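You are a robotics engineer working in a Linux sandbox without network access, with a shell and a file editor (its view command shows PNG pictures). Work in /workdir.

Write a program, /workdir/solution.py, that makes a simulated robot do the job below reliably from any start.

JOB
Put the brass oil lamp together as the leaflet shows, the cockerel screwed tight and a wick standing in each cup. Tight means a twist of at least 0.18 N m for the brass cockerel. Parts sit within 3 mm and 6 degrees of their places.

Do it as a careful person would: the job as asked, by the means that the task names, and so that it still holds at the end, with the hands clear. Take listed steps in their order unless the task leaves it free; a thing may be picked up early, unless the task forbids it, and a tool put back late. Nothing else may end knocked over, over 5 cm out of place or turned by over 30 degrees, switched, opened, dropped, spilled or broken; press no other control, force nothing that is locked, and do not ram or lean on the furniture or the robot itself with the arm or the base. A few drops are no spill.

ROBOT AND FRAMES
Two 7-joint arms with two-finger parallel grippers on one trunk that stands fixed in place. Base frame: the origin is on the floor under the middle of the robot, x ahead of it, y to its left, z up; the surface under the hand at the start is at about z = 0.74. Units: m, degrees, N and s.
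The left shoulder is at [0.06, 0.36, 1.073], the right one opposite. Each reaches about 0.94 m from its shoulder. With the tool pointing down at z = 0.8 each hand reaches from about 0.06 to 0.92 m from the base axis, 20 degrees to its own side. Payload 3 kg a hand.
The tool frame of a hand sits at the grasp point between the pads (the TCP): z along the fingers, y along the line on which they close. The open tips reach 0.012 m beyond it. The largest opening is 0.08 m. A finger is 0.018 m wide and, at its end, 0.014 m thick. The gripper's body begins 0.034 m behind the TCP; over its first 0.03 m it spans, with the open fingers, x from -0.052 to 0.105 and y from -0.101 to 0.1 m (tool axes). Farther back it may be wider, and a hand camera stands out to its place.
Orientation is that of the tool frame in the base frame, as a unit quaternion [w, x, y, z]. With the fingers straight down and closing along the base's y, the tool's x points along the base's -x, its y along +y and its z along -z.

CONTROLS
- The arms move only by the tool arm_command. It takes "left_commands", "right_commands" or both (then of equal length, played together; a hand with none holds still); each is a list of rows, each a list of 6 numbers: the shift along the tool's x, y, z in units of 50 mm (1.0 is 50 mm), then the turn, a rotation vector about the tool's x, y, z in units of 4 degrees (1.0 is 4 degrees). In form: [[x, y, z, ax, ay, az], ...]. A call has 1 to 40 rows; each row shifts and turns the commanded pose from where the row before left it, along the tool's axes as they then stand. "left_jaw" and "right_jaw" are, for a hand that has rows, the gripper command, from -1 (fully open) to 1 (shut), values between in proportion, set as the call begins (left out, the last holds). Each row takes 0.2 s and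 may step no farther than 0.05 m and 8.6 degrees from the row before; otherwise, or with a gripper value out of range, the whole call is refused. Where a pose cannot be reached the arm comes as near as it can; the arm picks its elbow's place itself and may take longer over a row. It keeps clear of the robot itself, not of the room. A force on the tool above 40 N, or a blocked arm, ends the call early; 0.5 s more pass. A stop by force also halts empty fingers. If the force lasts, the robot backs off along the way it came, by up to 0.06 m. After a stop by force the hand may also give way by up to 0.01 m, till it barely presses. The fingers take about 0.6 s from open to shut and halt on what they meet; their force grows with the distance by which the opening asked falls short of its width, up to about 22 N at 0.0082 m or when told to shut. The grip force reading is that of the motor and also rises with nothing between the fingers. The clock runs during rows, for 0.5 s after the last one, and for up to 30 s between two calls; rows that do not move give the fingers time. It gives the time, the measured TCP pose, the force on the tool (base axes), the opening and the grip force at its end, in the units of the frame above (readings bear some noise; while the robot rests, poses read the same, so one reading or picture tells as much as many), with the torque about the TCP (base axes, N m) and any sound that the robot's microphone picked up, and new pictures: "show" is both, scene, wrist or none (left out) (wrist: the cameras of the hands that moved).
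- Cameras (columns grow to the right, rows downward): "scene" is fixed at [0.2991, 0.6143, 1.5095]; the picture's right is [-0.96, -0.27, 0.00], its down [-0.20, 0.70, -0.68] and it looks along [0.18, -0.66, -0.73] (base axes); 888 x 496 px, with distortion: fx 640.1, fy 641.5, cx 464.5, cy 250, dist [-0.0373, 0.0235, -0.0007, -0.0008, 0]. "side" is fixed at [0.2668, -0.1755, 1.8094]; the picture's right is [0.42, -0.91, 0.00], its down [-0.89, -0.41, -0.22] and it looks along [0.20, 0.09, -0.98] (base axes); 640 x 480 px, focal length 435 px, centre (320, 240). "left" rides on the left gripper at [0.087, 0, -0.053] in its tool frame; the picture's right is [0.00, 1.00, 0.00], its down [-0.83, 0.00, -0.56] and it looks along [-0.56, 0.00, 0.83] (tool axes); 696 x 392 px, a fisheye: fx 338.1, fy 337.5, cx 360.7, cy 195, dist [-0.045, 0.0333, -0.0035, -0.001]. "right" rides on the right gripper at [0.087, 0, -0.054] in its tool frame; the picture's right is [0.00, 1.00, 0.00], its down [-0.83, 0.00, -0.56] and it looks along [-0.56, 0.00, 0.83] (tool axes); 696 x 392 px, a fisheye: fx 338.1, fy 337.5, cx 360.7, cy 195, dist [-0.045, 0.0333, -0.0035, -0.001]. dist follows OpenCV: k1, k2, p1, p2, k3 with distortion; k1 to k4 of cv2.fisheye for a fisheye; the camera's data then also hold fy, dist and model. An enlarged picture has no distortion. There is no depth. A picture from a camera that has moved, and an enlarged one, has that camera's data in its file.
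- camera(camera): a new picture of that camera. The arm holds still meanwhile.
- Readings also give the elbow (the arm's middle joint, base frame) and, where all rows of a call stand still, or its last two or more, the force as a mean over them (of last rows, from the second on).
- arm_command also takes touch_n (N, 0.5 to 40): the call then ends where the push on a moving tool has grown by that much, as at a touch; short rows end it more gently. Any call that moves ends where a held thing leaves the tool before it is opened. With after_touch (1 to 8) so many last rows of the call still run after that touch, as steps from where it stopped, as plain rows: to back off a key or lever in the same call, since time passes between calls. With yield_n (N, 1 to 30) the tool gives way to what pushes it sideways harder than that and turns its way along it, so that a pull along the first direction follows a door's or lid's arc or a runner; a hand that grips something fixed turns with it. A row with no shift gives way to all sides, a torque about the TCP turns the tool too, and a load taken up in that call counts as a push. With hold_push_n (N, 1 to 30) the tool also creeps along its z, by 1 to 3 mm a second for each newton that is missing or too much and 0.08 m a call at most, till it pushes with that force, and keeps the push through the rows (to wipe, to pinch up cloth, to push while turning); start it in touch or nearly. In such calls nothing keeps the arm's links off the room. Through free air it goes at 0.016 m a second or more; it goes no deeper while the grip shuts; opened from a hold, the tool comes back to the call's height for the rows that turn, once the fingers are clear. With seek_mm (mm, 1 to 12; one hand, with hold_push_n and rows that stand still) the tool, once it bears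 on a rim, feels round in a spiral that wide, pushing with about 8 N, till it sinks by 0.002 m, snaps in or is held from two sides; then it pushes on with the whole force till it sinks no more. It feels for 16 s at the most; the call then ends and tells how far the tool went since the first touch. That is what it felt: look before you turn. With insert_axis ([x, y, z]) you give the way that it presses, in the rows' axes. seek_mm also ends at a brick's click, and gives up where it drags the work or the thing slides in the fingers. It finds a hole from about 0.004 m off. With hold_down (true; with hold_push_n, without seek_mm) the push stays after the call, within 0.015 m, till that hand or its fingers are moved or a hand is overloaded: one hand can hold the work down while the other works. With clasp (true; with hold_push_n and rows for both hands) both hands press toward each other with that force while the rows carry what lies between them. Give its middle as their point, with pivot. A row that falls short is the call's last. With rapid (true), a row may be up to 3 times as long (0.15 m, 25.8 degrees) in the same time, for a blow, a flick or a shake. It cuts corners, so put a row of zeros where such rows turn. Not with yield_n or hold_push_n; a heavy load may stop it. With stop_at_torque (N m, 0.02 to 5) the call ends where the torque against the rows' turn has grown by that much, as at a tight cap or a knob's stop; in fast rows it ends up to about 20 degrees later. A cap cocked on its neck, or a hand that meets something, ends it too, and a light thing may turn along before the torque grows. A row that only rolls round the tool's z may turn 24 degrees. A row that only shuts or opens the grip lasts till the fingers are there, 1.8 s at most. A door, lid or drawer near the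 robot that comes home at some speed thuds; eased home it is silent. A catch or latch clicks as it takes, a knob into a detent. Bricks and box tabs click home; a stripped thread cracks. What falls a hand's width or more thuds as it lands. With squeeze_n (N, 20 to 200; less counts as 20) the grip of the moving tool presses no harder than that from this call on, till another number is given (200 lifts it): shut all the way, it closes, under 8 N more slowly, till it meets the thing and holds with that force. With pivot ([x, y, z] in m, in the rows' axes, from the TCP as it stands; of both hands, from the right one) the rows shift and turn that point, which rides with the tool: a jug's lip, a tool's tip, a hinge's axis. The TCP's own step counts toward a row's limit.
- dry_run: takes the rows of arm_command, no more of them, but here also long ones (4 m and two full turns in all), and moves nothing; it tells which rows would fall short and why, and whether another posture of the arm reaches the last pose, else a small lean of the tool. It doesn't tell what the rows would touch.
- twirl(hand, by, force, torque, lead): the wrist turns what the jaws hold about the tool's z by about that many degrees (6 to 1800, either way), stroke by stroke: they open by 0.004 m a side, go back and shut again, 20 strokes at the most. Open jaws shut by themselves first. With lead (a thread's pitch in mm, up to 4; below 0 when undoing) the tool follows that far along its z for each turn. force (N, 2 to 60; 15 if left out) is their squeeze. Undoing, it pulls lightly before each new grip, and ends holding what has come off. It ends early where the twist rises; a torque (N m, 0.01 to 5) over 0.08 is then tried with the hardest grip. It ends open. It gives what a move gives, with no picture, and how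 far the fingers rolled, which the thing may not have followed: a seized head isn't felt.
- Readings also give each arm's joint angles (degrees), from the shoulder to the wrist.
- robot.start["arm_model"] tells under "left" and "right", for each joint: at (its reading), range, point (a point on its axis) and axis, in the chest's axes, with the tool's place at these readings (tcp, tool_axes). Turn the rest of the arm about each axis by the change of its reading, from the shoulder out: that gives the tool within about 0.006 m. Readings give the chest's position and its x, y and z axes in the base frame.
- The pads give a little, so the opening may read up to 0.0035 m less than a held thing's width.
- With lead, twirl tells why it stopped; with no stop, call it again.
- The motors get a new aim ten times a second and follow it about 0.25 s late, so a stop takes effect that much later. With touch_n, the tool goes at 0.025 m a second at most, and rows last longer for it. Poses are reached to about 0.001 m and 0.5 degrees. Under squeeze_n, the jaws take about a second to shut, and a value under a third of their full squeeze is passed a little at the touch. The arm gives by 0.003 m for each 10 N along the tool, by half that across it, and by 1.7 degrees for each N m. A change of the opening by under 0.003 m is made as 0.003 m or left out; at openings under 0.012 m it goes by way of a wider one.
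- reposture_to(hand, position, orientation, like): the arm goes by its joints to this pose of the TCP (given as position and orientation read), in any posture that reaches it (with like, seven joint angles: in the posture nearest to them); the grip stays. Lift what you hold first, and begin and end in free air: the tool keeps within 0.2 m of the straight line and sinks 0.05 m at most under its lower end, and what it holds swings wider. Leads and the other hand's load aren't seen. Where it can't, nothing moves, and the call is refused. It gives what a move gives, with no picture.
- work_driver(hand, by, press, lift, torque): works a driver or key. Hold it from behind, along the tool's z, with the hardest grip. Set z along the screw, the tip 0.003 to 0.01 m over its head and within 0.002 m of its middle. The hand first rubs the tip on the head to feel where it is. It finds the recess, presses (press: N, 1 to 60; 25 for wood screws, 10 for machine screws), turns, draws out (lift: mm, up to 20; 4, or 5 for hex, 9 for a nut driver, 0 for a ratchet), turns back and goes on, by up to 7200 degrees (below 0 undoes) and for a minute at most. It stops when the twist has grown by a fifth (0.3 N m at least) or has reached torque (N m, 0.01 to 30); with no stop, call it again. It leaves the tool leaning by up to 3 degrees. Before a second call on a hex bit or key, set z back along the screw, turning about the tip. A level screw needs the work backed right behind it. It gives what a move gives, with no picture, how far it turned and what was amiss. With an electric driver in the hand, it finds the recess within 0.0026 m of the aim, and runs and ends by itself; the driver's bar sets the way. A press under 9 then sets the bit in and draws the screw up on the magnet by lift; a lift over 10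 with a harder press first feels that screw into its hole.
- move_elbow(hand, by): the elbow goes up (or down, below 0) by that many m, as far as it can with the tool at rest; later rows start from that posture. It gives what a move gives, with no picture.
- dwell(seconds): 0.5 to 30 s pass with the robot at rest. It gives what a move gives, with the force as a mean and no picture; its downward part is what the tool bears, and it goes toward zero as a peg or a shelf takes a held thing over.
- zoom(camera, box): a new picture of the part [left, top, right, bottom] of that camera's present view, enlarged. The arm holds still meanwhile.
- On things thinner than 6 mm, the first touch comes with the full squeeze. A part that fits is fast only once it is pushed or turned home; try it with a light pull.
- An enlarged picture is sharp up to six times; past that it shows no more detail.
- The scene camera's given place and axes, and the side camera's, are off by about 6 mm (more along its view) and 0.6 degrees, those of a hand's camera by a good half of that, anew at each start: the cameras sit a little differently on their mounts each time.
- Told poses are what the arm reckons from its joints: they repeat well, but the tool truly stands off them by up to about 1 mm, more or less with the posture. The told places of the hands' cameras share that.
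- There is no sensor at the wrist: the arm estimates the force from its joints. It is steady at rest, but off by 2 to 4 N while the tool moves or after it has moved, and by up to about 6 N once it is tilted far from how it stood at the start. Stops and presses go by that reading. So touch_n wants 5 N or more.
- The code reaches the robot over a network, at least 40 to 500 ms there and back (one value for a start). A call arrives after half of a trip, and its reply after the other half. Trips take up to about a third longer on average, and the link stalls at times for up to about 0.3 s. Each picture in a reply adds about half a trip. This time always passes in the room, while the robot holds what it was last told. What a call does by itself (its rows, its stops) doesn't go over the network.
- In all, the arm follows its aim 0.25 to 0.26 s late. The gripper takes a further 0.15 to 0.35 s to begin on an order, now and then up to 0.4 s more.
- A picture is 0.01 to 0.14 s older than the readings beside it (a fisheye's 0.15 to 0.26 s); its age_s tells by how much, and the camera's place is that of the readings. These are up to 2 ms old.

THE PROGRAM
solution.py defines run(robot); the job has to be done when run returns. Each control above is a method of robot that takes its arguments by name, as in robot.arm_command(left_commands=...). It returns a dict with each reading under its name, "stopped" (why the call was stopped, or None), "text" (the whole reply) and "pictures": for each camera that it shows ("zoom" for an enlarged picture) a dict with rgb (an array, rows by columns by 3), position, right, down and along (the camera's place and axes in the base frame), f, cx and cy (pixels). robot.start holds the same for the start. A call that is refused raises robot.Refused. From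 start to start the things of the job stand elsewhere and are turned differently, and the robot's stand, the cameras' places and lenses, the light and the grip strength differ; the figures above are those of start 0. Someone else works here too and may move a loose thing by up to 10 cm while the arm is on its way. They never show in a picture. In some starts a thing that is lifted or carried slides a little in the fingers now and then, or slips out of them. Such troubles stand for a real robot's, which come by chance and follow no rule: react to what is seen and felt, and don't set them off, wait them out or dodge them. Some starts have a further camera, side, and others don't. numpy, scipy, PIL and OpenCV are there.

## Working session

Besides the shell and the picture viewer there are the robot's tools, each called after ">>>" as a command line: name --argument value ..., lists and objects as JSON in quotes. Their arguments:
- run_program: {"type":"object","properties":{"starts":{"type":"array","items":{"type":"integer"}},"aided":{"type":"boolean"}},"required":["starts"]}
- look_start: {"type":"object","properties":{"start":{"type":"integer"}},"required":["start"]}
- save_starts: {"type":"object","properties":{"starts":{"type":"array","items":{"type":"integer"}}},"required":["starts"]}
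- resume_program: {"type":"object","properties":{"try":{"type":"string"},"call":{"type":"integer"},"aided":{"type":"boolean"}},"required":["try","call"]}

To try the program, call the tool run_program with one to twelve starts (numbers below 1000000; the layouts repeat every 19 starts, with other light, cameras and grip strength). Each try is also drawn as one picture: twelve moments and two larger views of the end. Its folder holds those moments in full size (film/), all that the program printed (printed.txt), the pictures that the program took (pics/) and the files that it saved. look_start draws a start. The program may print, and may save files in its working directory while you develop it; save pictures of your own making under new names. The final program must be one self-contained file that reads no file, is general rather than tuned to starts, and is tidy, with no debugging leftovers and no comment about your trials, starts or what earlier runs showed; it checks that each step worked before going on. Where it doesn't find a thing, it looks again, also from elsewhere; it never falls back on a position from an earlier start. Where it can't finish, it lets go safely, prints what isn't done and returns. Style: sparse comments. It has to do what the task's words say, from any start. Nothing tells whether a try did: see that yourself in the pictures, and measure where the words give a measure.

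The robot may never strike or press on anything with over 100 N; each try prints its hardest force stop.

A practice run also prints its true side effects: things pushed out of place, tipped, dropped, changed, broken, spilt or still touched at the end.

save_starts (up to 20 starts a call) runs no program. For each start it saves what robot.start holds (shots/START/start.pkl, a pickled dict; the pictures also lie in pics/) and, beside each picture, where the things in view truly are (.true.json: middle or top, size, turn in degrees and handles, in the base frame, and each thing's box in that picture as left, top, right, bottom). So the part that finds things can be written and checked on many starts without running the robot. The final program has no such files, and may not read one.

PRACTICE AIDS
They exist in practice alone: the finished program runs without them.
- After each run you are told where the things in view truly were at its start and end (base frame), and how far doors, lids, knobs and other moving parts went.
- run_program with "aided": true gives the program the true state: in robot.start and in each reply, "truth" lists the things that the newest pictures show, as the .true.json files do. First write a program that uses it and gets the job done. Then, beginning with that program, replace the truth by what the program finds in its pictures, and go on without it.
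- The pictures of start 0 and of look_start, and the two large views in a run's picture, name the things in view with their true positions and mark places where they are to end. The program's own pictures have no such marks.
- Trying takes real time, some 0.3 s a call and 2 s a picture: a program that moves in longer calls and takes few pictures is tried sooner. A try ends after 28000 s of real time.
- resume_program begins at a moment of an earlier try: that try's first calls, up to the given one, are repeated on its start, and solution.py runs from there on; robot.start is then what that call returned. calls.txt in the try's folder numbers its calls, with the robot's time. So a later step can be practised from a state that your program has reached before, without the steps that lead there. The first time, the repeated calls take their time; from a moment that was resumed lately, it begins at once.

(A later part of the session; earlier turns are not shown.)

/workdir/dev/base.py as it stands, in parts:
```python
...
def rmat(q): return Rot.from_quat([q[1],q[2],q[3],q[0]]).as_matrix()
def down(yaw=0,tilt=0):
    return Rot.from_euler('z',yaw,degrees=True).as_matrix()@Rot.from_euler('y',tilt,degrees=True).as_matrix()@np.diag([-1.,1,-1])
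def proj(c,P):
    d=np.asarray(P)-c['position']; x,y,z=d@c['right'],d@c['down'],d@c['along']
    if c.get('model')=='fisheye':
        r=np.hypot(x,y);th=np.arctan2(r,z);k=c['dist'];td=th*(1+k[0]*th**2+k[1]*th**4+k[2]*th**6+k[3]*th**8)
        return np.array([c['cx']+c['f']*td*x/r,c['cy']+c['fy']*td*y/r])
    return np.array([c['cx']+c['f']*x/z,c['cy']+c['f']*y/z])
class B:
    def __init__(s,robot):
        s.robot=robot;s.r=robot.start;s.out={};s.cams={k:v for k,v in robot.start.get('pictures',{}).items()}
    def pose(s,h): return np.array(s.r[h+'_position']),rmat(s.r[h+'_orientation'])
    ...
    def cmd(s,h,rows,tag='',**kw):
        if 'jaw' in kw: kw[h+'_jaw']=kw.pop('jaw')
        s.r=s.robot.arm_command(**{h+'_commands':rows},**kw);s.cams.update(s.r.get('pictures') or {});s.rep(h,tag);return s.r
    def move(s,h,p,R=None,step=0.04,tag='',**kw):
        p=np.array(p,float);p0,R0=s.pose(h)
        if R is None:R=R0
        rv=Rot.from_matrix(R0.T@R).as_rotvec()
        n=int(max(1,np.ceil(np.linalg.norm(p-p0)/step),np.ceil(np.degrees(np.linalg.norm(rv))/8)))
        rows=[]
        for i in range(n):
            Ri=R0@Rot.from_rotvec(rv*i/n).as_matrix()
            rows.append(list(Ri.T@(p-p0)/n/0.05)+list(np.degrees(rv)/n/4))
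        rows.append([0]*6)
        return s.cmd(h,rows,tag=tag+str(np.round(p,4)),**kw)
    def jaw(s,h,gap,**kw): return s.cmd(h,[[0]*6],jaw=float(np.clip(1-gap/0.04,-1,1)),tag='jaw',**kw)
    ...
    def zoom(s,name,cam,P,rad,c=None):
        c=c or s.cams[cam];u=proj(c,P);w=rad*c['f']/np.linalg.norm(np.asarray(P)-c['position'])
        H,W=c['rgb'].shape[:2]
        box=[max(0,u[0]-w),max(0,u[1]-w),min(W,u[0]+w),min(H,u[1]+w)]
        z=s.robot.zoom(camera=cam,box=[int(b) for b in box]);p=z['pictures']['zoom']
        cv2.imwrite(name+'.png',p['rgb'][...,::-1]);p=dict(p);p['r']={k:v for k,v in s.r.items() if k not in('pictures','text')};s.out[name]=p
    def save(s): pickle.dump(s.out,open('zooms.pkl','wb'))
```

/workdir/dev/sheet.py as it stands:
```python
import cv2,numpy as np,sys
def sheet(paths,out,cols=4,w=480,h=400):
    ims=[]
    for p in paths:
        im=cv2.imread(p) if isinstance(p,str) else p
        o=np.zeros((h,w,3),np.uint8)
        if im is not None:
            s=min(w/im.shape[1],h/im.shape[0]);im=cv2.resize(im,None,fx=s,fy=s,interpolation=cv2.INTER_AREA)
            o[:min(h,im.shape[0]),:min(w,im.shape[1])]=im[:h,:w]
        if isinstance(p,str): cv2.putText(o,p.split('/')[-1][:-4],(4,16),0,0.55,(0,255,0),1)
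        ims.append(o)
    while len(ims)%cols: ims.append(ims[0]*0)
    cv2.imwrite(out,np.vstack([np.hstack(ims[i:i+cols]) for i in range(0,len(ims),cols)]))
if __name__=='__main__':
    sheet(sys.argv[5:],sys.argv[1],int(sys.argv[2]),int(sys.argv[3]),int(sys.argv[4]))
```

View /workdir/dev/a.jpg

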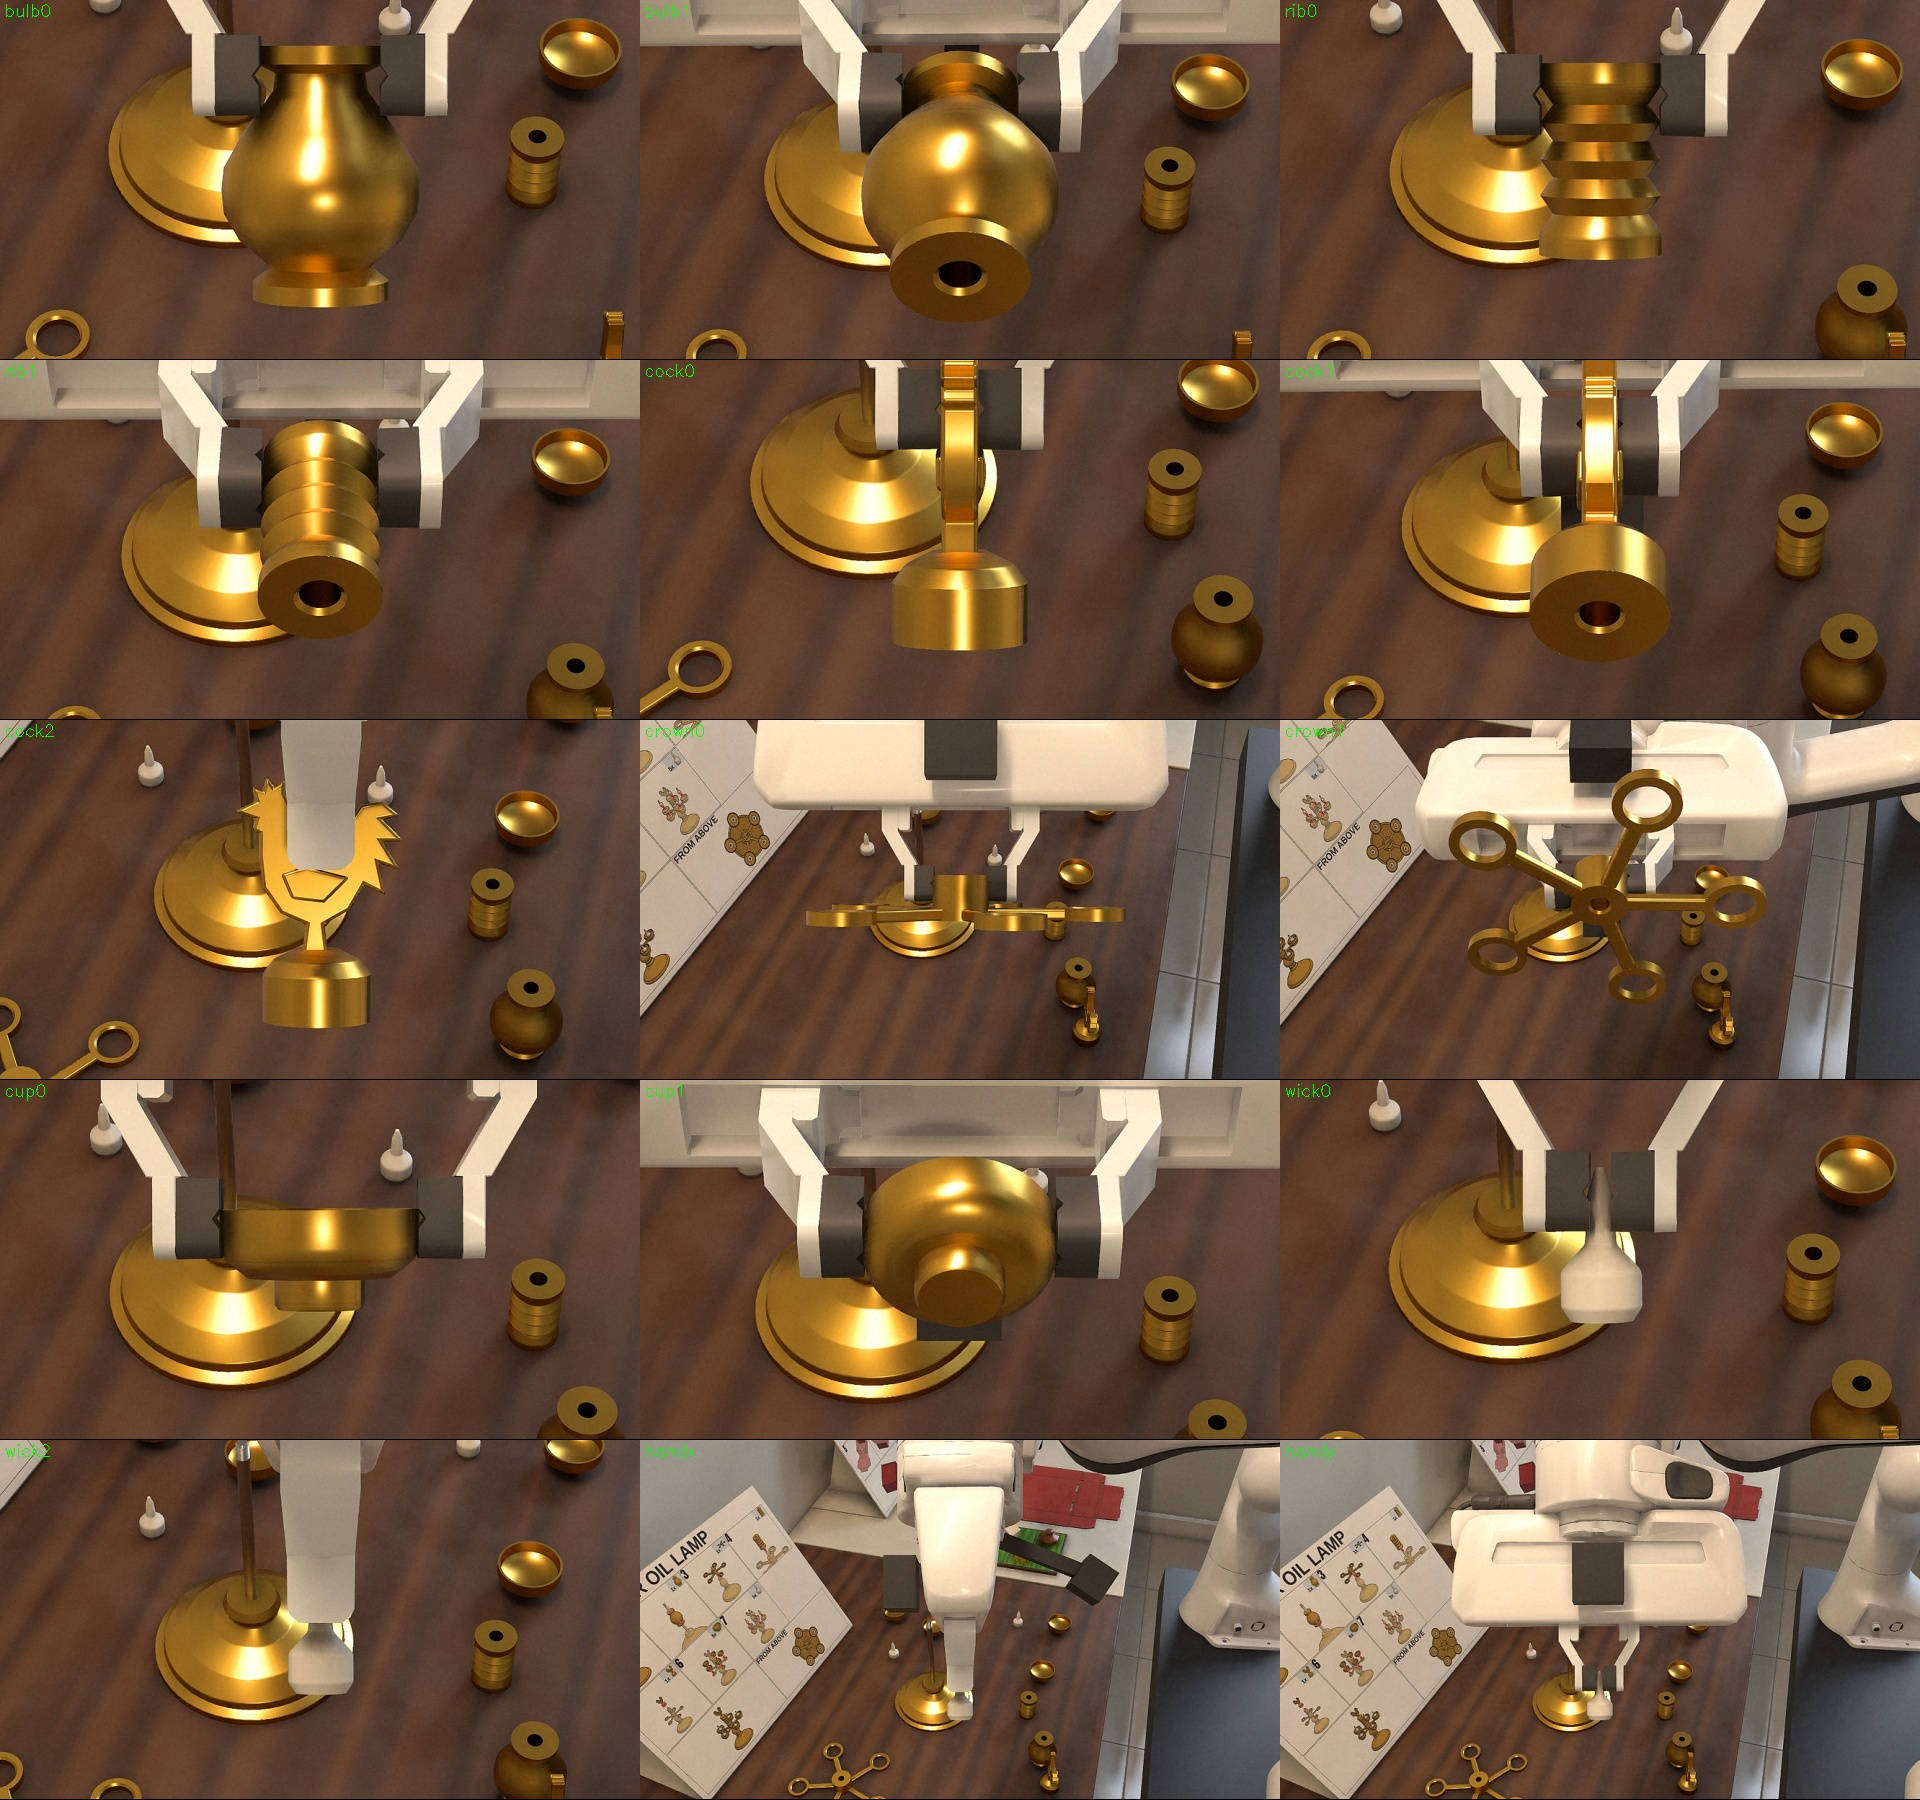

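View /workdir/dev/b.jpg

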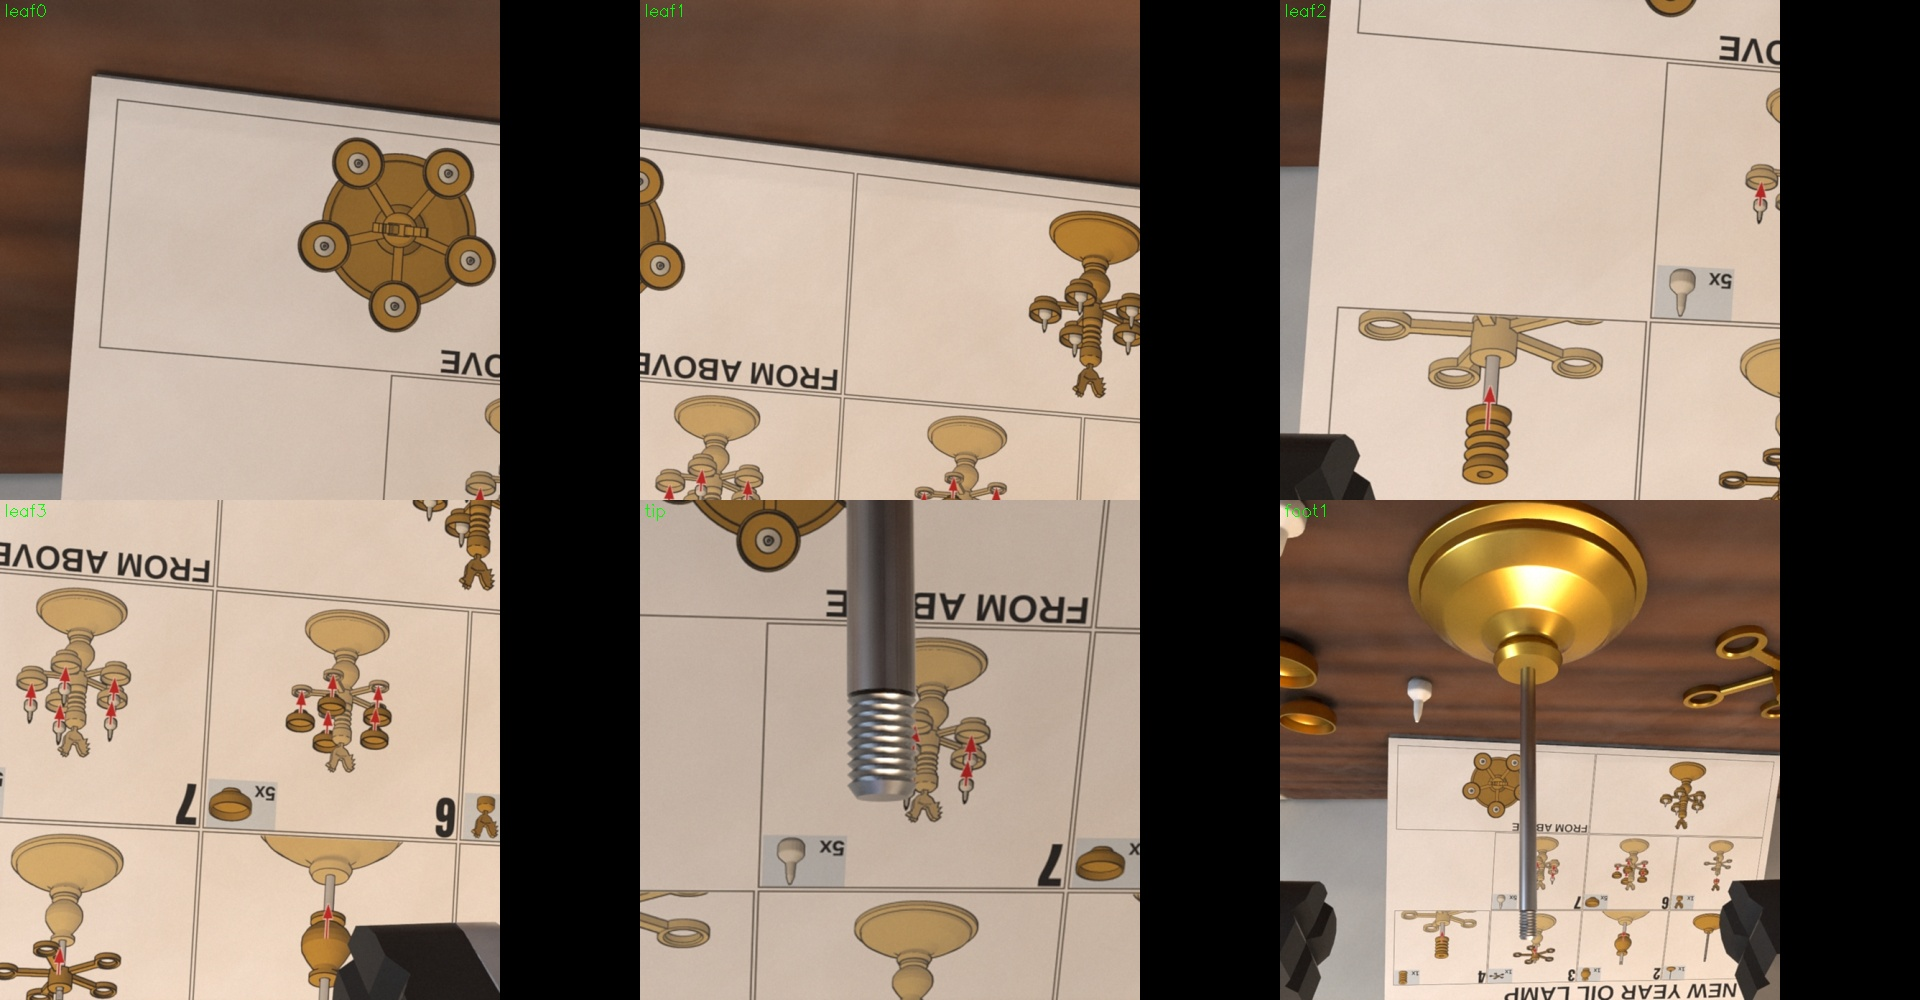

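```bash
cd /workdir/runs/003_start0; sed -n 6,24p printed.txt | cut -c1-170; python3 - <<'E'
import pickle,cv2,numpy as np,sys
sys.path.insert(0,'/workdir/dev')
from base import *
Z=pickle.load(open('zooms.pkl','rb'))
# rectify onto the tool's yz (or xz) plane with a mm grid
def rect(name,ax,u0,u1,v0,v1,s):
    c=Z[name];p=np.array(c['r']['left_position']);R=rmat(c['r']['left_orientation'])
    U,V=np.meshgrid(np.arange(u0,u1,1/s),np.arange(v0,v1,1/s))
    P=p+U[...,None]*1e-3*R[:,ax]+V[...,None]*1e-3*R[:,2]
    d=P-c['position'];z=d@c['along']
    im=cv2.remap(c['rgb'][...,::-1],(c['cx']+c['f']*(d@c['right'])/z).astype('f4'),(c['cy']+c['f']*(d@c['down'])/z).astype('f4'),cv2.INTER_CUBIC).copy()
    g=10 if s<8 else 5
    for u in range(int(np.ceil(u0/g)*g),u1,g):
        x=int((u-u0)*s);im[:,x]=im[:,x]*0.6+np.array([255,255,0])*0.4
        if u%(2*g)==0:cv2.putText(im,str(u),(x+1,12),0,0.4,(0,255,0),1)
    for v in range(int(np.ceil(v0/g)*g),v1,g):
        y=int((v-v0)*s);im[y]=im[y]*0.6+np.array([255,255,0])*0.4
        cv2.putText(im,str(v),(0,y),0,0.4,(0,255,0),1)
    return im
a=np.hstack([rect('handx',0,-90,130,-140,30,4),rect('handy',1,-125,125,-140,30,4)])
b=np.hstack([rect('bulb0',1,-30,30,-15,65,9),rect('cock2',0,-35,35,-20,60,9),np.vstack([rect('cup0',1,-35,35,-10,30,9),rect('wick0',1,-35,35,-5,35,9)])])
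W=max(a.shape[1],b.shape[1])
cv2.imwrite('/workdir/dev/a.jpg',np.vstack([np.pad(x,((0,0),(0,W-x.shape[1]),(0,0))) for x in (a,b)]))
E
```

```text
bulb[0.392 0.044 1.02 ] left 15.5 [0.3926, 0.0452, 1.0204] [0.0, 0.002, 1.0, 0.0] F [0.8, 0.5, -0.6] M [-0.17, -0.11, -0.02] gap 0.06 0.0 None []
[0.392 0.044 0.836] left 17.6 [0.3916, 0.0445, 0.8352] [-0.001, 0.003, 1.0, 0.0] F [0.8, 0.6, -0.6] M [-0.31, 0.06, 0.07] gap 0.06 0.1 None []
[0.392 0.044 0.786] left 19.6 [0.3923, 0.0436, 0.7864] [-0.001, -0.002, 1.0, 0.0] F [1.1, 0.6, -1.4] M [-0.24, 0.03, -0.01] gap 0.06 0.1 None []
jaw left 21.6 [0.3939, 0.0432, 0.7924] [0.001, -0.003, 1.0, 0.0] F [1.0, 3.5, 11.3] M [-0.11, 0.08, -0.23] gap 0.0265 21.9 None ['left_mean force', 'right_mean force']
 left 23.1 [0.3939, 0.0432, 0.7924] [0.001, -0.003, 1.0, 0.0] F [0.9, 3.5, 11.6] M [-0.1, 0.1, -0.25] gap 0.0266 22.1 None ['left_mean force', 'right_mean force']
[0.392 0.044 1.05 ] left 25.6 [0.3904, 0.0442, 1.044] [-0.001, -0.003, 1.0, 0.0] F [0.7, 0.2, -4.5] M [-0.17, 0.04, -0.21] gap 0.0266 21.9 None []
[0.3761 0.3373 1.1733] left 28.4 [0.3771, 0.3379, 1.1746] [0.0, 0.004, 1.0, 0.001] F [0.9, -0.2, -3.3] M [-0.16, -0.09, -0.15] gap 0.0266 22.4 None []
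[0.3761 0.3373 1.2033] left 32.5 [0.376, 0.3361, 1.2028] [-0.24, 0.731, -0.556, -0.316] F [-0.2, 1.2, -2.0] M [-0.3, -0.04, 0.05] gap 0.0266 21.9 None []
[0.3761 0.3373 1.2033] left 35.2 [0.3766, 0.3379, 1.203] [0.437, -0.551, 0.416, 0.577] F [-1.7, 1.9, -3.3] M [-0.15, -0.16, -0.25] gap 0.0266 21.9 None []
[0.3761 0.3373 1.1733] left 40.1 [0.3764, 0.3373, 1.1742] [0.003, -0.002, 1.0, -0.001] F [1.1, 0.3, -3.0] M [0.12, -0.06, -0.11] gap 0.0265 21.3 None []
[0.392 0.044 1.05 ] left 42.6 [0.3889, 0.0439, 1.0492] [-0.002, 0.002, 1.0, 0.0] F [1.4, 1.0, -3.6] M [-0.22, 0.22, -0.02] gap 0.0265 21.7 None []
[0.392 0.044 0.816] left 44.9 [0.3917, 0.044, 0.8161] [-0.002, 0.002, 1.0, 0.0] F [-0.2, -0.1, -3.1] M [-0.03, 0.0, 0.05] gap 0.0265 22.3 None []
[0.392  0.044  0.7865] left 47.1 [0.3929, 0.0445, 0.7923] [0.002, -0.003, 1.0, 0.001] F [-2.4, 3.8, 15.5] M [-0.04, 0.37, 0.28] gap 0.0266 23.2 None []
jaw left 49.2 [0.3929, 0.0446, 0.7924] [0.002, -0.003, 1.0, 0.001] F [1.2, 0.1, 0.7] M [-0.07, 0.29, 0.25] gap 0.0596 0.1 None ['left_mean force', 'right_mean force']
[0.392 0.044 1.02 ] left 51.3 [0.3921, 0.0442, 1.0139] [0.0, 0.002, 1.0, -0.002] F [-0.2, 0.8, -1.5] M [-0.16, -0.08, 0.03] gap 0.0596 0.1 None []
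rib[ 0.366 -0.02   1.02 ] left 52.8 [0.3661, -0.0206, 1.0204] [-0.002, 0.002, 1.0, 0.002] F [0.5, 1.3, -0.8] M [-0.29, 0.04, -0.15] gap 0.0496 0.1 None []
[ 0.366 -0.02   0.828] left 54.8 [0.3667, -0.0201, 0.8275] [0.002, -0.003, 1.0, 0.001] F [1.3, 0.9, -1.4] M [-0.08, 0.22, 0.04] gap 0.0496 0.2 None []
[ 0.366 -0.02   0.778] left 56.8 [0.3656, -0.0198, 0.7777] [0.003, 0.001, 1.0, -0.003] F [0.5, 0.0, -0.3] M [-0.2, 0.1, 0.03] gap 0.0496 0.1 None []
jaw left 59.0 [0.3661, -0.0198, 0.7779] [-0.001, 0.002, 1.0, -0.003] F [0.1, 0.0, -1.0] M [-0.17, 0.05, 0.04] gap 0.0264 22.0 None ['left_mean force', 'right_mean force']
```

View /workdir/dev/a.jpg

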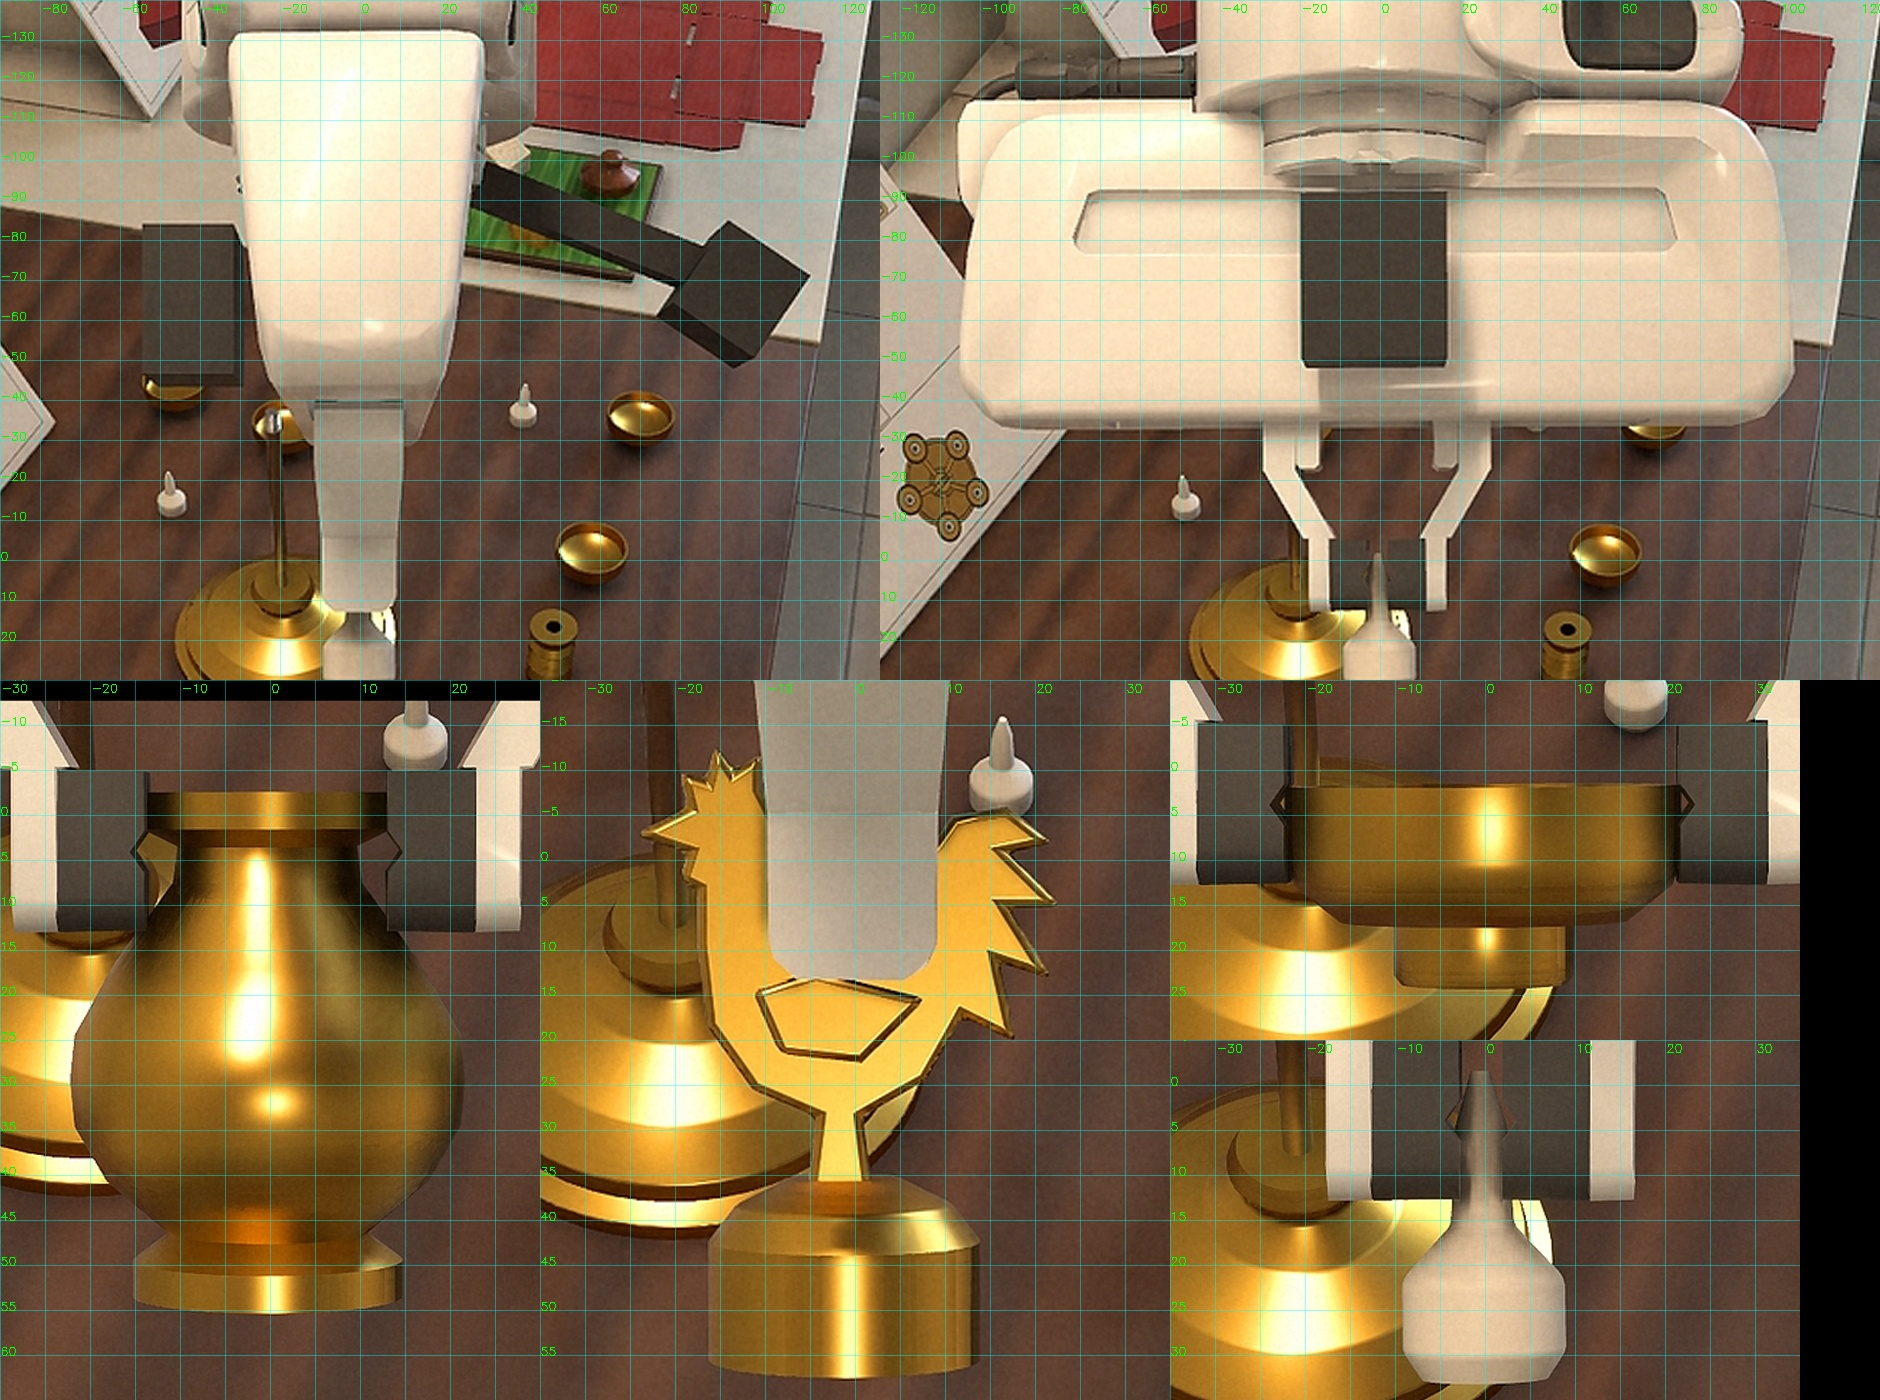

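```bash
cd /workdir
python3 - <<'E'
s=open('/workdir/dev/base.py').read()
s=s.replace("s.robot=robot;s.r=robot.start;","s.robot=robot;s.r=robot.start;s.aim={h:s.pose(h) for h in('left','right')};")
s=s.replace("p0,R0=s.pose(h)\n        if R","p0,R0=s.aim[h]\n        if R")
s=s.replace("        return s.cmd(h,rows,tag=tag+str(np.round(p,4)),**kw)","        r=s.cmd(h,rows,tag=tag+str(np.round(p,4)),**kw)\n        s.aim[h]=s.pose(h) if r['stopped'] else (p,R)\n        return r")
s+='''    def sync(s,h): s.aim[h]=s.pose(h)
    def truth(s,names=None):
        T=s.robot.camera(camera='side')['truth'];T=T['things'] if isinstance(T,dict) else T
        for t in T:
            if names and t['name'] in names: print('   T',t['name'],t['centre'],t['yaw'],t['tilt'],t['foot_top_z'],{k:v for k,v in t.items() if k not in('name','centre','yaw','tilt','foot_top_z','size','box')})
        return T
'''
open('/workdir/dev/base.py','w').write(s)
E
cat dev/base.py > solution.py; cat >> solution.py <<'E'
def run(robot):
    b=B(robot);h='left'
    def pick(P,zg,R,g,name):
        P=list(P)
        b.move(h,P+[1.02],R,jaw=1-g/0.04,tag=name)
        b.move(h,P+[zg+0.04],R)
        b.move(h,P+[zg],R,step=0.01)
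        b.jaw(h,0);b.cmd(h,[[0]*6]*3,show='wrist')
    def where(n):
        T=b.robot.camera(camera='side')['truth']+b.robot.camera(camera='scene')['truth']
        return [t for t in T if t['name']==n][0]['centre'][:2]
    pick([0.524,-0.005],0.897,down(0),0.03,'foot')
    b.move(h,[0.524,-0.005,0.96],step=0.02)
    b.cmd(h,[[0]*6]*3)
    F=[0.47,0.11]
    b.move(h,F+[0.96],down(-45),step=0.02)
    b.move(h,F+[0.905],step=0.02)
    b.move(h,F+[0.897],step=0.002)
    b.jaw(h,0.03);b.move(h,F+[1.02],down(0));b.truth(['lamp foot'])
    for name,zg,g,zrel in [('bulbous stem',0.798,0.05,0.891),('five-armed crown',0.763,0.045,0.891),('ribbed stem',0.779,0.045,0.9075)]:
        P=where(name)
        pick(P,zg,down(0),g,name)
        b.move(h,P+[1.02]);b.move(h,F+[1.02])
        z0=0.922+zg-0.74
        b.move(h,F+[z0+0.004],show='wrist')
        b.zoom('pre_'+name[:4],h,F+[0.925],0.04)
        r=b.move(h,F+[z0-0.008],step=0.002,touch_n=6)
        if r['stopped']:
            r=b.cmd(h,[[0]*6]*2,hold_push_n=8,seek_mm=4);print(r['text']);b.sync(h)
        r=b.move(h,F+[zrel],step=0.005,touch_n=10)
        r=b.jaw(h,g);print(r['text'][-300:])
        b.move(h,F+[1.02]);b.truth([name,'lamp foot'])
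    name='brass cockerel';P=where(name);zg=0.79
    pick(P,zg,down(-74),0.03,name)
    b.move(h,P+[1.02]);b.move(h,F+[1.02],down(0))
    z0=0.922+zg-0.74
    b.move(h,F+[z0+0.004],show='wrist')
    b.zoom('pre_cock',h,F+[0.925],0.04)
    r=b.move(h,F+[z0-0.012],step=0.002,touch_n=6)
    b.truth([name,'lamp foot'])
    b.save()
E
```

```text
(no output)
```

>>> run_program --starts '[0]' --aided true

```text
start 0: the program ran to its end; ended at 131 s after 75 calls; force stops 0; side effects: lamp bird is still touched; picture: runs/004_start0/film.png
truly, at the start (base frame, m): lamp foot middle [0.524, -0.005, 0.831], turned 175.0 degrees; bulbous stem middle [0.392, 0.044, 0.768], turned 140.0 degrees; five-armed crown middle [0.599, 0.192, 0.751], turned 74.0 degrees; ribbed stem middle [0.366, -0.02, 0.761], turned 21.0 degrees; oil cup middle [0.659, -0.188, 0.751], turned 59.0 degrees; cotton wick middle [0.626, -0.089, 0.757], turned -165.0 degrees; oil cup middle [0.349, -0.237, 0.751], turned 101.0 degrees; cotton wick middle [0.427, -0.231, 0.757], turned 33.0 degrees; oil cup middle [0.358, -0.107, 0.751], turned 69.0 degrees; cotton wick middle [0.544, -0.3, 0.757], turned 96.0 degrees; oil cup middle [0.574, -0.167, 0.751], turned 7.0 degrees; cotton wick middle [0.463, -0.113, 0.757], turned -157.0 degrees; oil cup middle [0.53, -0.242, 0.751], turned 3.0 degrees; cotton wick middle [0.588, -0.243, 0.757], turned 151.0 degrees; brass cockerel middle [0.305, 0.11, 0.774], turned -74.0 degrees; biscuit middle [0.459, -0.439, 0.756], turned -90.0 degrees
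truly, at the end (base frame, m): lamp foot middle [0.47, 0.111, 0.831], turned 126.0 degrees; bulbous stem middle [0.47, 0.111, 0.818], turned 137.0 degrees; five-armed crown middle [0.464, 0.113, 0.857], turned 71.0 degrees; ribbed stem middle [0.47, 0.111, 0.889], turned 18.0 degrees; oil cup middle [0.659, -0.188, 0.751], turned 59.0 degrees; cotton wick middle [0.626, -0.089, 0.757], turned -165.0 degrees; oil cup middle [0.349, -0.237, 0.751], turned 101.0 degrees; cotton wick middle [0.427, -0.231, 0.757], turned 33.0 degrees; oil cup middle [0.358, -0.107, 0.751], turned 69.0 degrees; cotton wick middle [0.544, -0.3, 0.757], turned 96.0 degrees; oil cup middle [0.574, -0.167, 0.751], turned 7.0 degrees; cotton wick middle [0.463, -0.113, 0.757], turned -157.0 degrees; oil cup middle [0.53, -0.242, 0.751], turned 3.0 degrees; cotton wick middle [0.588, -0.243, 0.757], turned 151.0 degrees; brass cockerel middle [0.462, 0.11, 0.957], turned 0.0 degrees; biscuit middle [0.459, -0.439, 0.756], turned -90.0 degrees
[-1.2, 4.1, 0.8] M [-0.21, -0.12, 0.07] gap 0.0264 22.1 None []
jaw left 108.7 [0.47, 0.1107, 0.9068] [0.002, 0.001, 1.0, -0.001] F [0.7, 0.6, -0.1] M [-0.21, -0.09, 0.08] gap 0.0454 0.1 None ['left_mean force', 'right_mean force']
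gap: 0.08
right_grip_force: 0.1
right_joint angles: [-10.3, -19.9, 2.2, 152.2, 1.0, 47.7, -9.0]
right_elbow: [0.031, -0.3519, 1.398]
left joints allow a turn about the tool's z of: [240.0, -80.0]
chest position: [0.0001, -0.0001, 1.073]
chest axes: [[1.0, 0.0, 0.0], [0.0, 1.0, 0.0], [0.0, 0.0, 1.0]]
[0.47 0.11 1.02] left 110.3 [0.4694, 0.1103, 1.0193] [0.003, 0.001, 1.0, -0.002] F [0.6, 0.5, -2.3] M [-0.08, 0.09, -0.12] gap 0.0454 0.1 None []
   T lamp foot [0.47, 0.111, 0.831] 126.0 0 [0.74, 0.922] {}
   T ribbed stem [0.47, 0.111, 0.889] 21.0 0 [0.868, 0.91] {}
brass cockerel[0.305 0.11  1.02 ] left 114.7 [0.3049, 0.1105, 1.0191] [0.003, 0.602, 0.799, 0.0] F [1.6, 1.3, -2.1] M [-0.12, 0.13, -0.06] gap 0.0304 0.0 None []
[0.305 0.11  0.83 ] left 116.7 [0.3047, 0.1099, 0.8295] [0.001, 0.601, 0.799, 0.0] F [0.9, 1.8, -2.1] M [-0.14, 0.11, -0.08] gap 0.0304 0.0 None []
[0.305 0.11  0.79 ] left 118.7 [0.3069, 0.1039, 0.8065] [0.034, 0.599, 0.8, 0.014] F [6.2, 6.1, 29.2] M [0.12, -2.19, 0.25] gap 0.0304 0.1 None []
jaw left 120.3 [0.3066, 0.1039, 0.8065] [0.033, 0.602, 0.797, 0.015] F [-3.9, -1.4, 30.3] M [-0.01, -2.09, -0.19] gap 0.008 22.3 None ['left_mean force', 'right_mean force']
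 left 121.7 [0.3065, 0.104, 0.8065] [0.032, 0.602, 0.797, 0.014] F [-3.6, -0.9, 31.4] M [0.06, -1.96, -0.15] gap 0.008 22.5 None ['left_mean force', 'right_mean force']
[0.305 0.11  1.02 ] left 124.1 [0.3046, 0.1106, 1.0182] [0.001, 0.601, 0.799, 0.0] F [0.3, 0.0, -3.8] M [0.02, -0.03, -0.23] gap 0.0078 22.0 None []
[0.47 0.11 1.02] left 127.1 [0.4695, 0.1105, 1.0185] [0.003, 0.001, 1.0, 0.002] F [-0.7, 1.1, -3.0] M [-0.37, -0.14, -0.05] gap 0.0078 22.0 None []
[0.47  0.11  0.976] left 128.5 [0.4713, 0.1095, 0.9838] [0.005, 0.001, 1.0, 0.002] F [-0.4, 1.9, 17.5] M [0.03, 0.04, 0.02] gap 0.0078 23.0 None []
[0.47 0.11 0.96] left 130.6 [0.4711, 0.11, 0.9837] [0.004, 0.001, 1.0, 0.0] F [2.5, -0.1, 0.8] M [-0.11, 0.0, -0.12] gap 0.0078 22.2 stopped in row 3 (left hand): the force on the tool changed by as much as was asked; the commanded pose now lies on the row's line, as far along as the tool got ['stopped in row 3 (left hand)']
   T lamp foot [0.47, 0.111, 0.831] 126.0 0 [0.74, 0.922] {}
   T brass cockerel [0.462, 0.11, 0.957] 0.0 3 [0.922, 0.992] {}
```

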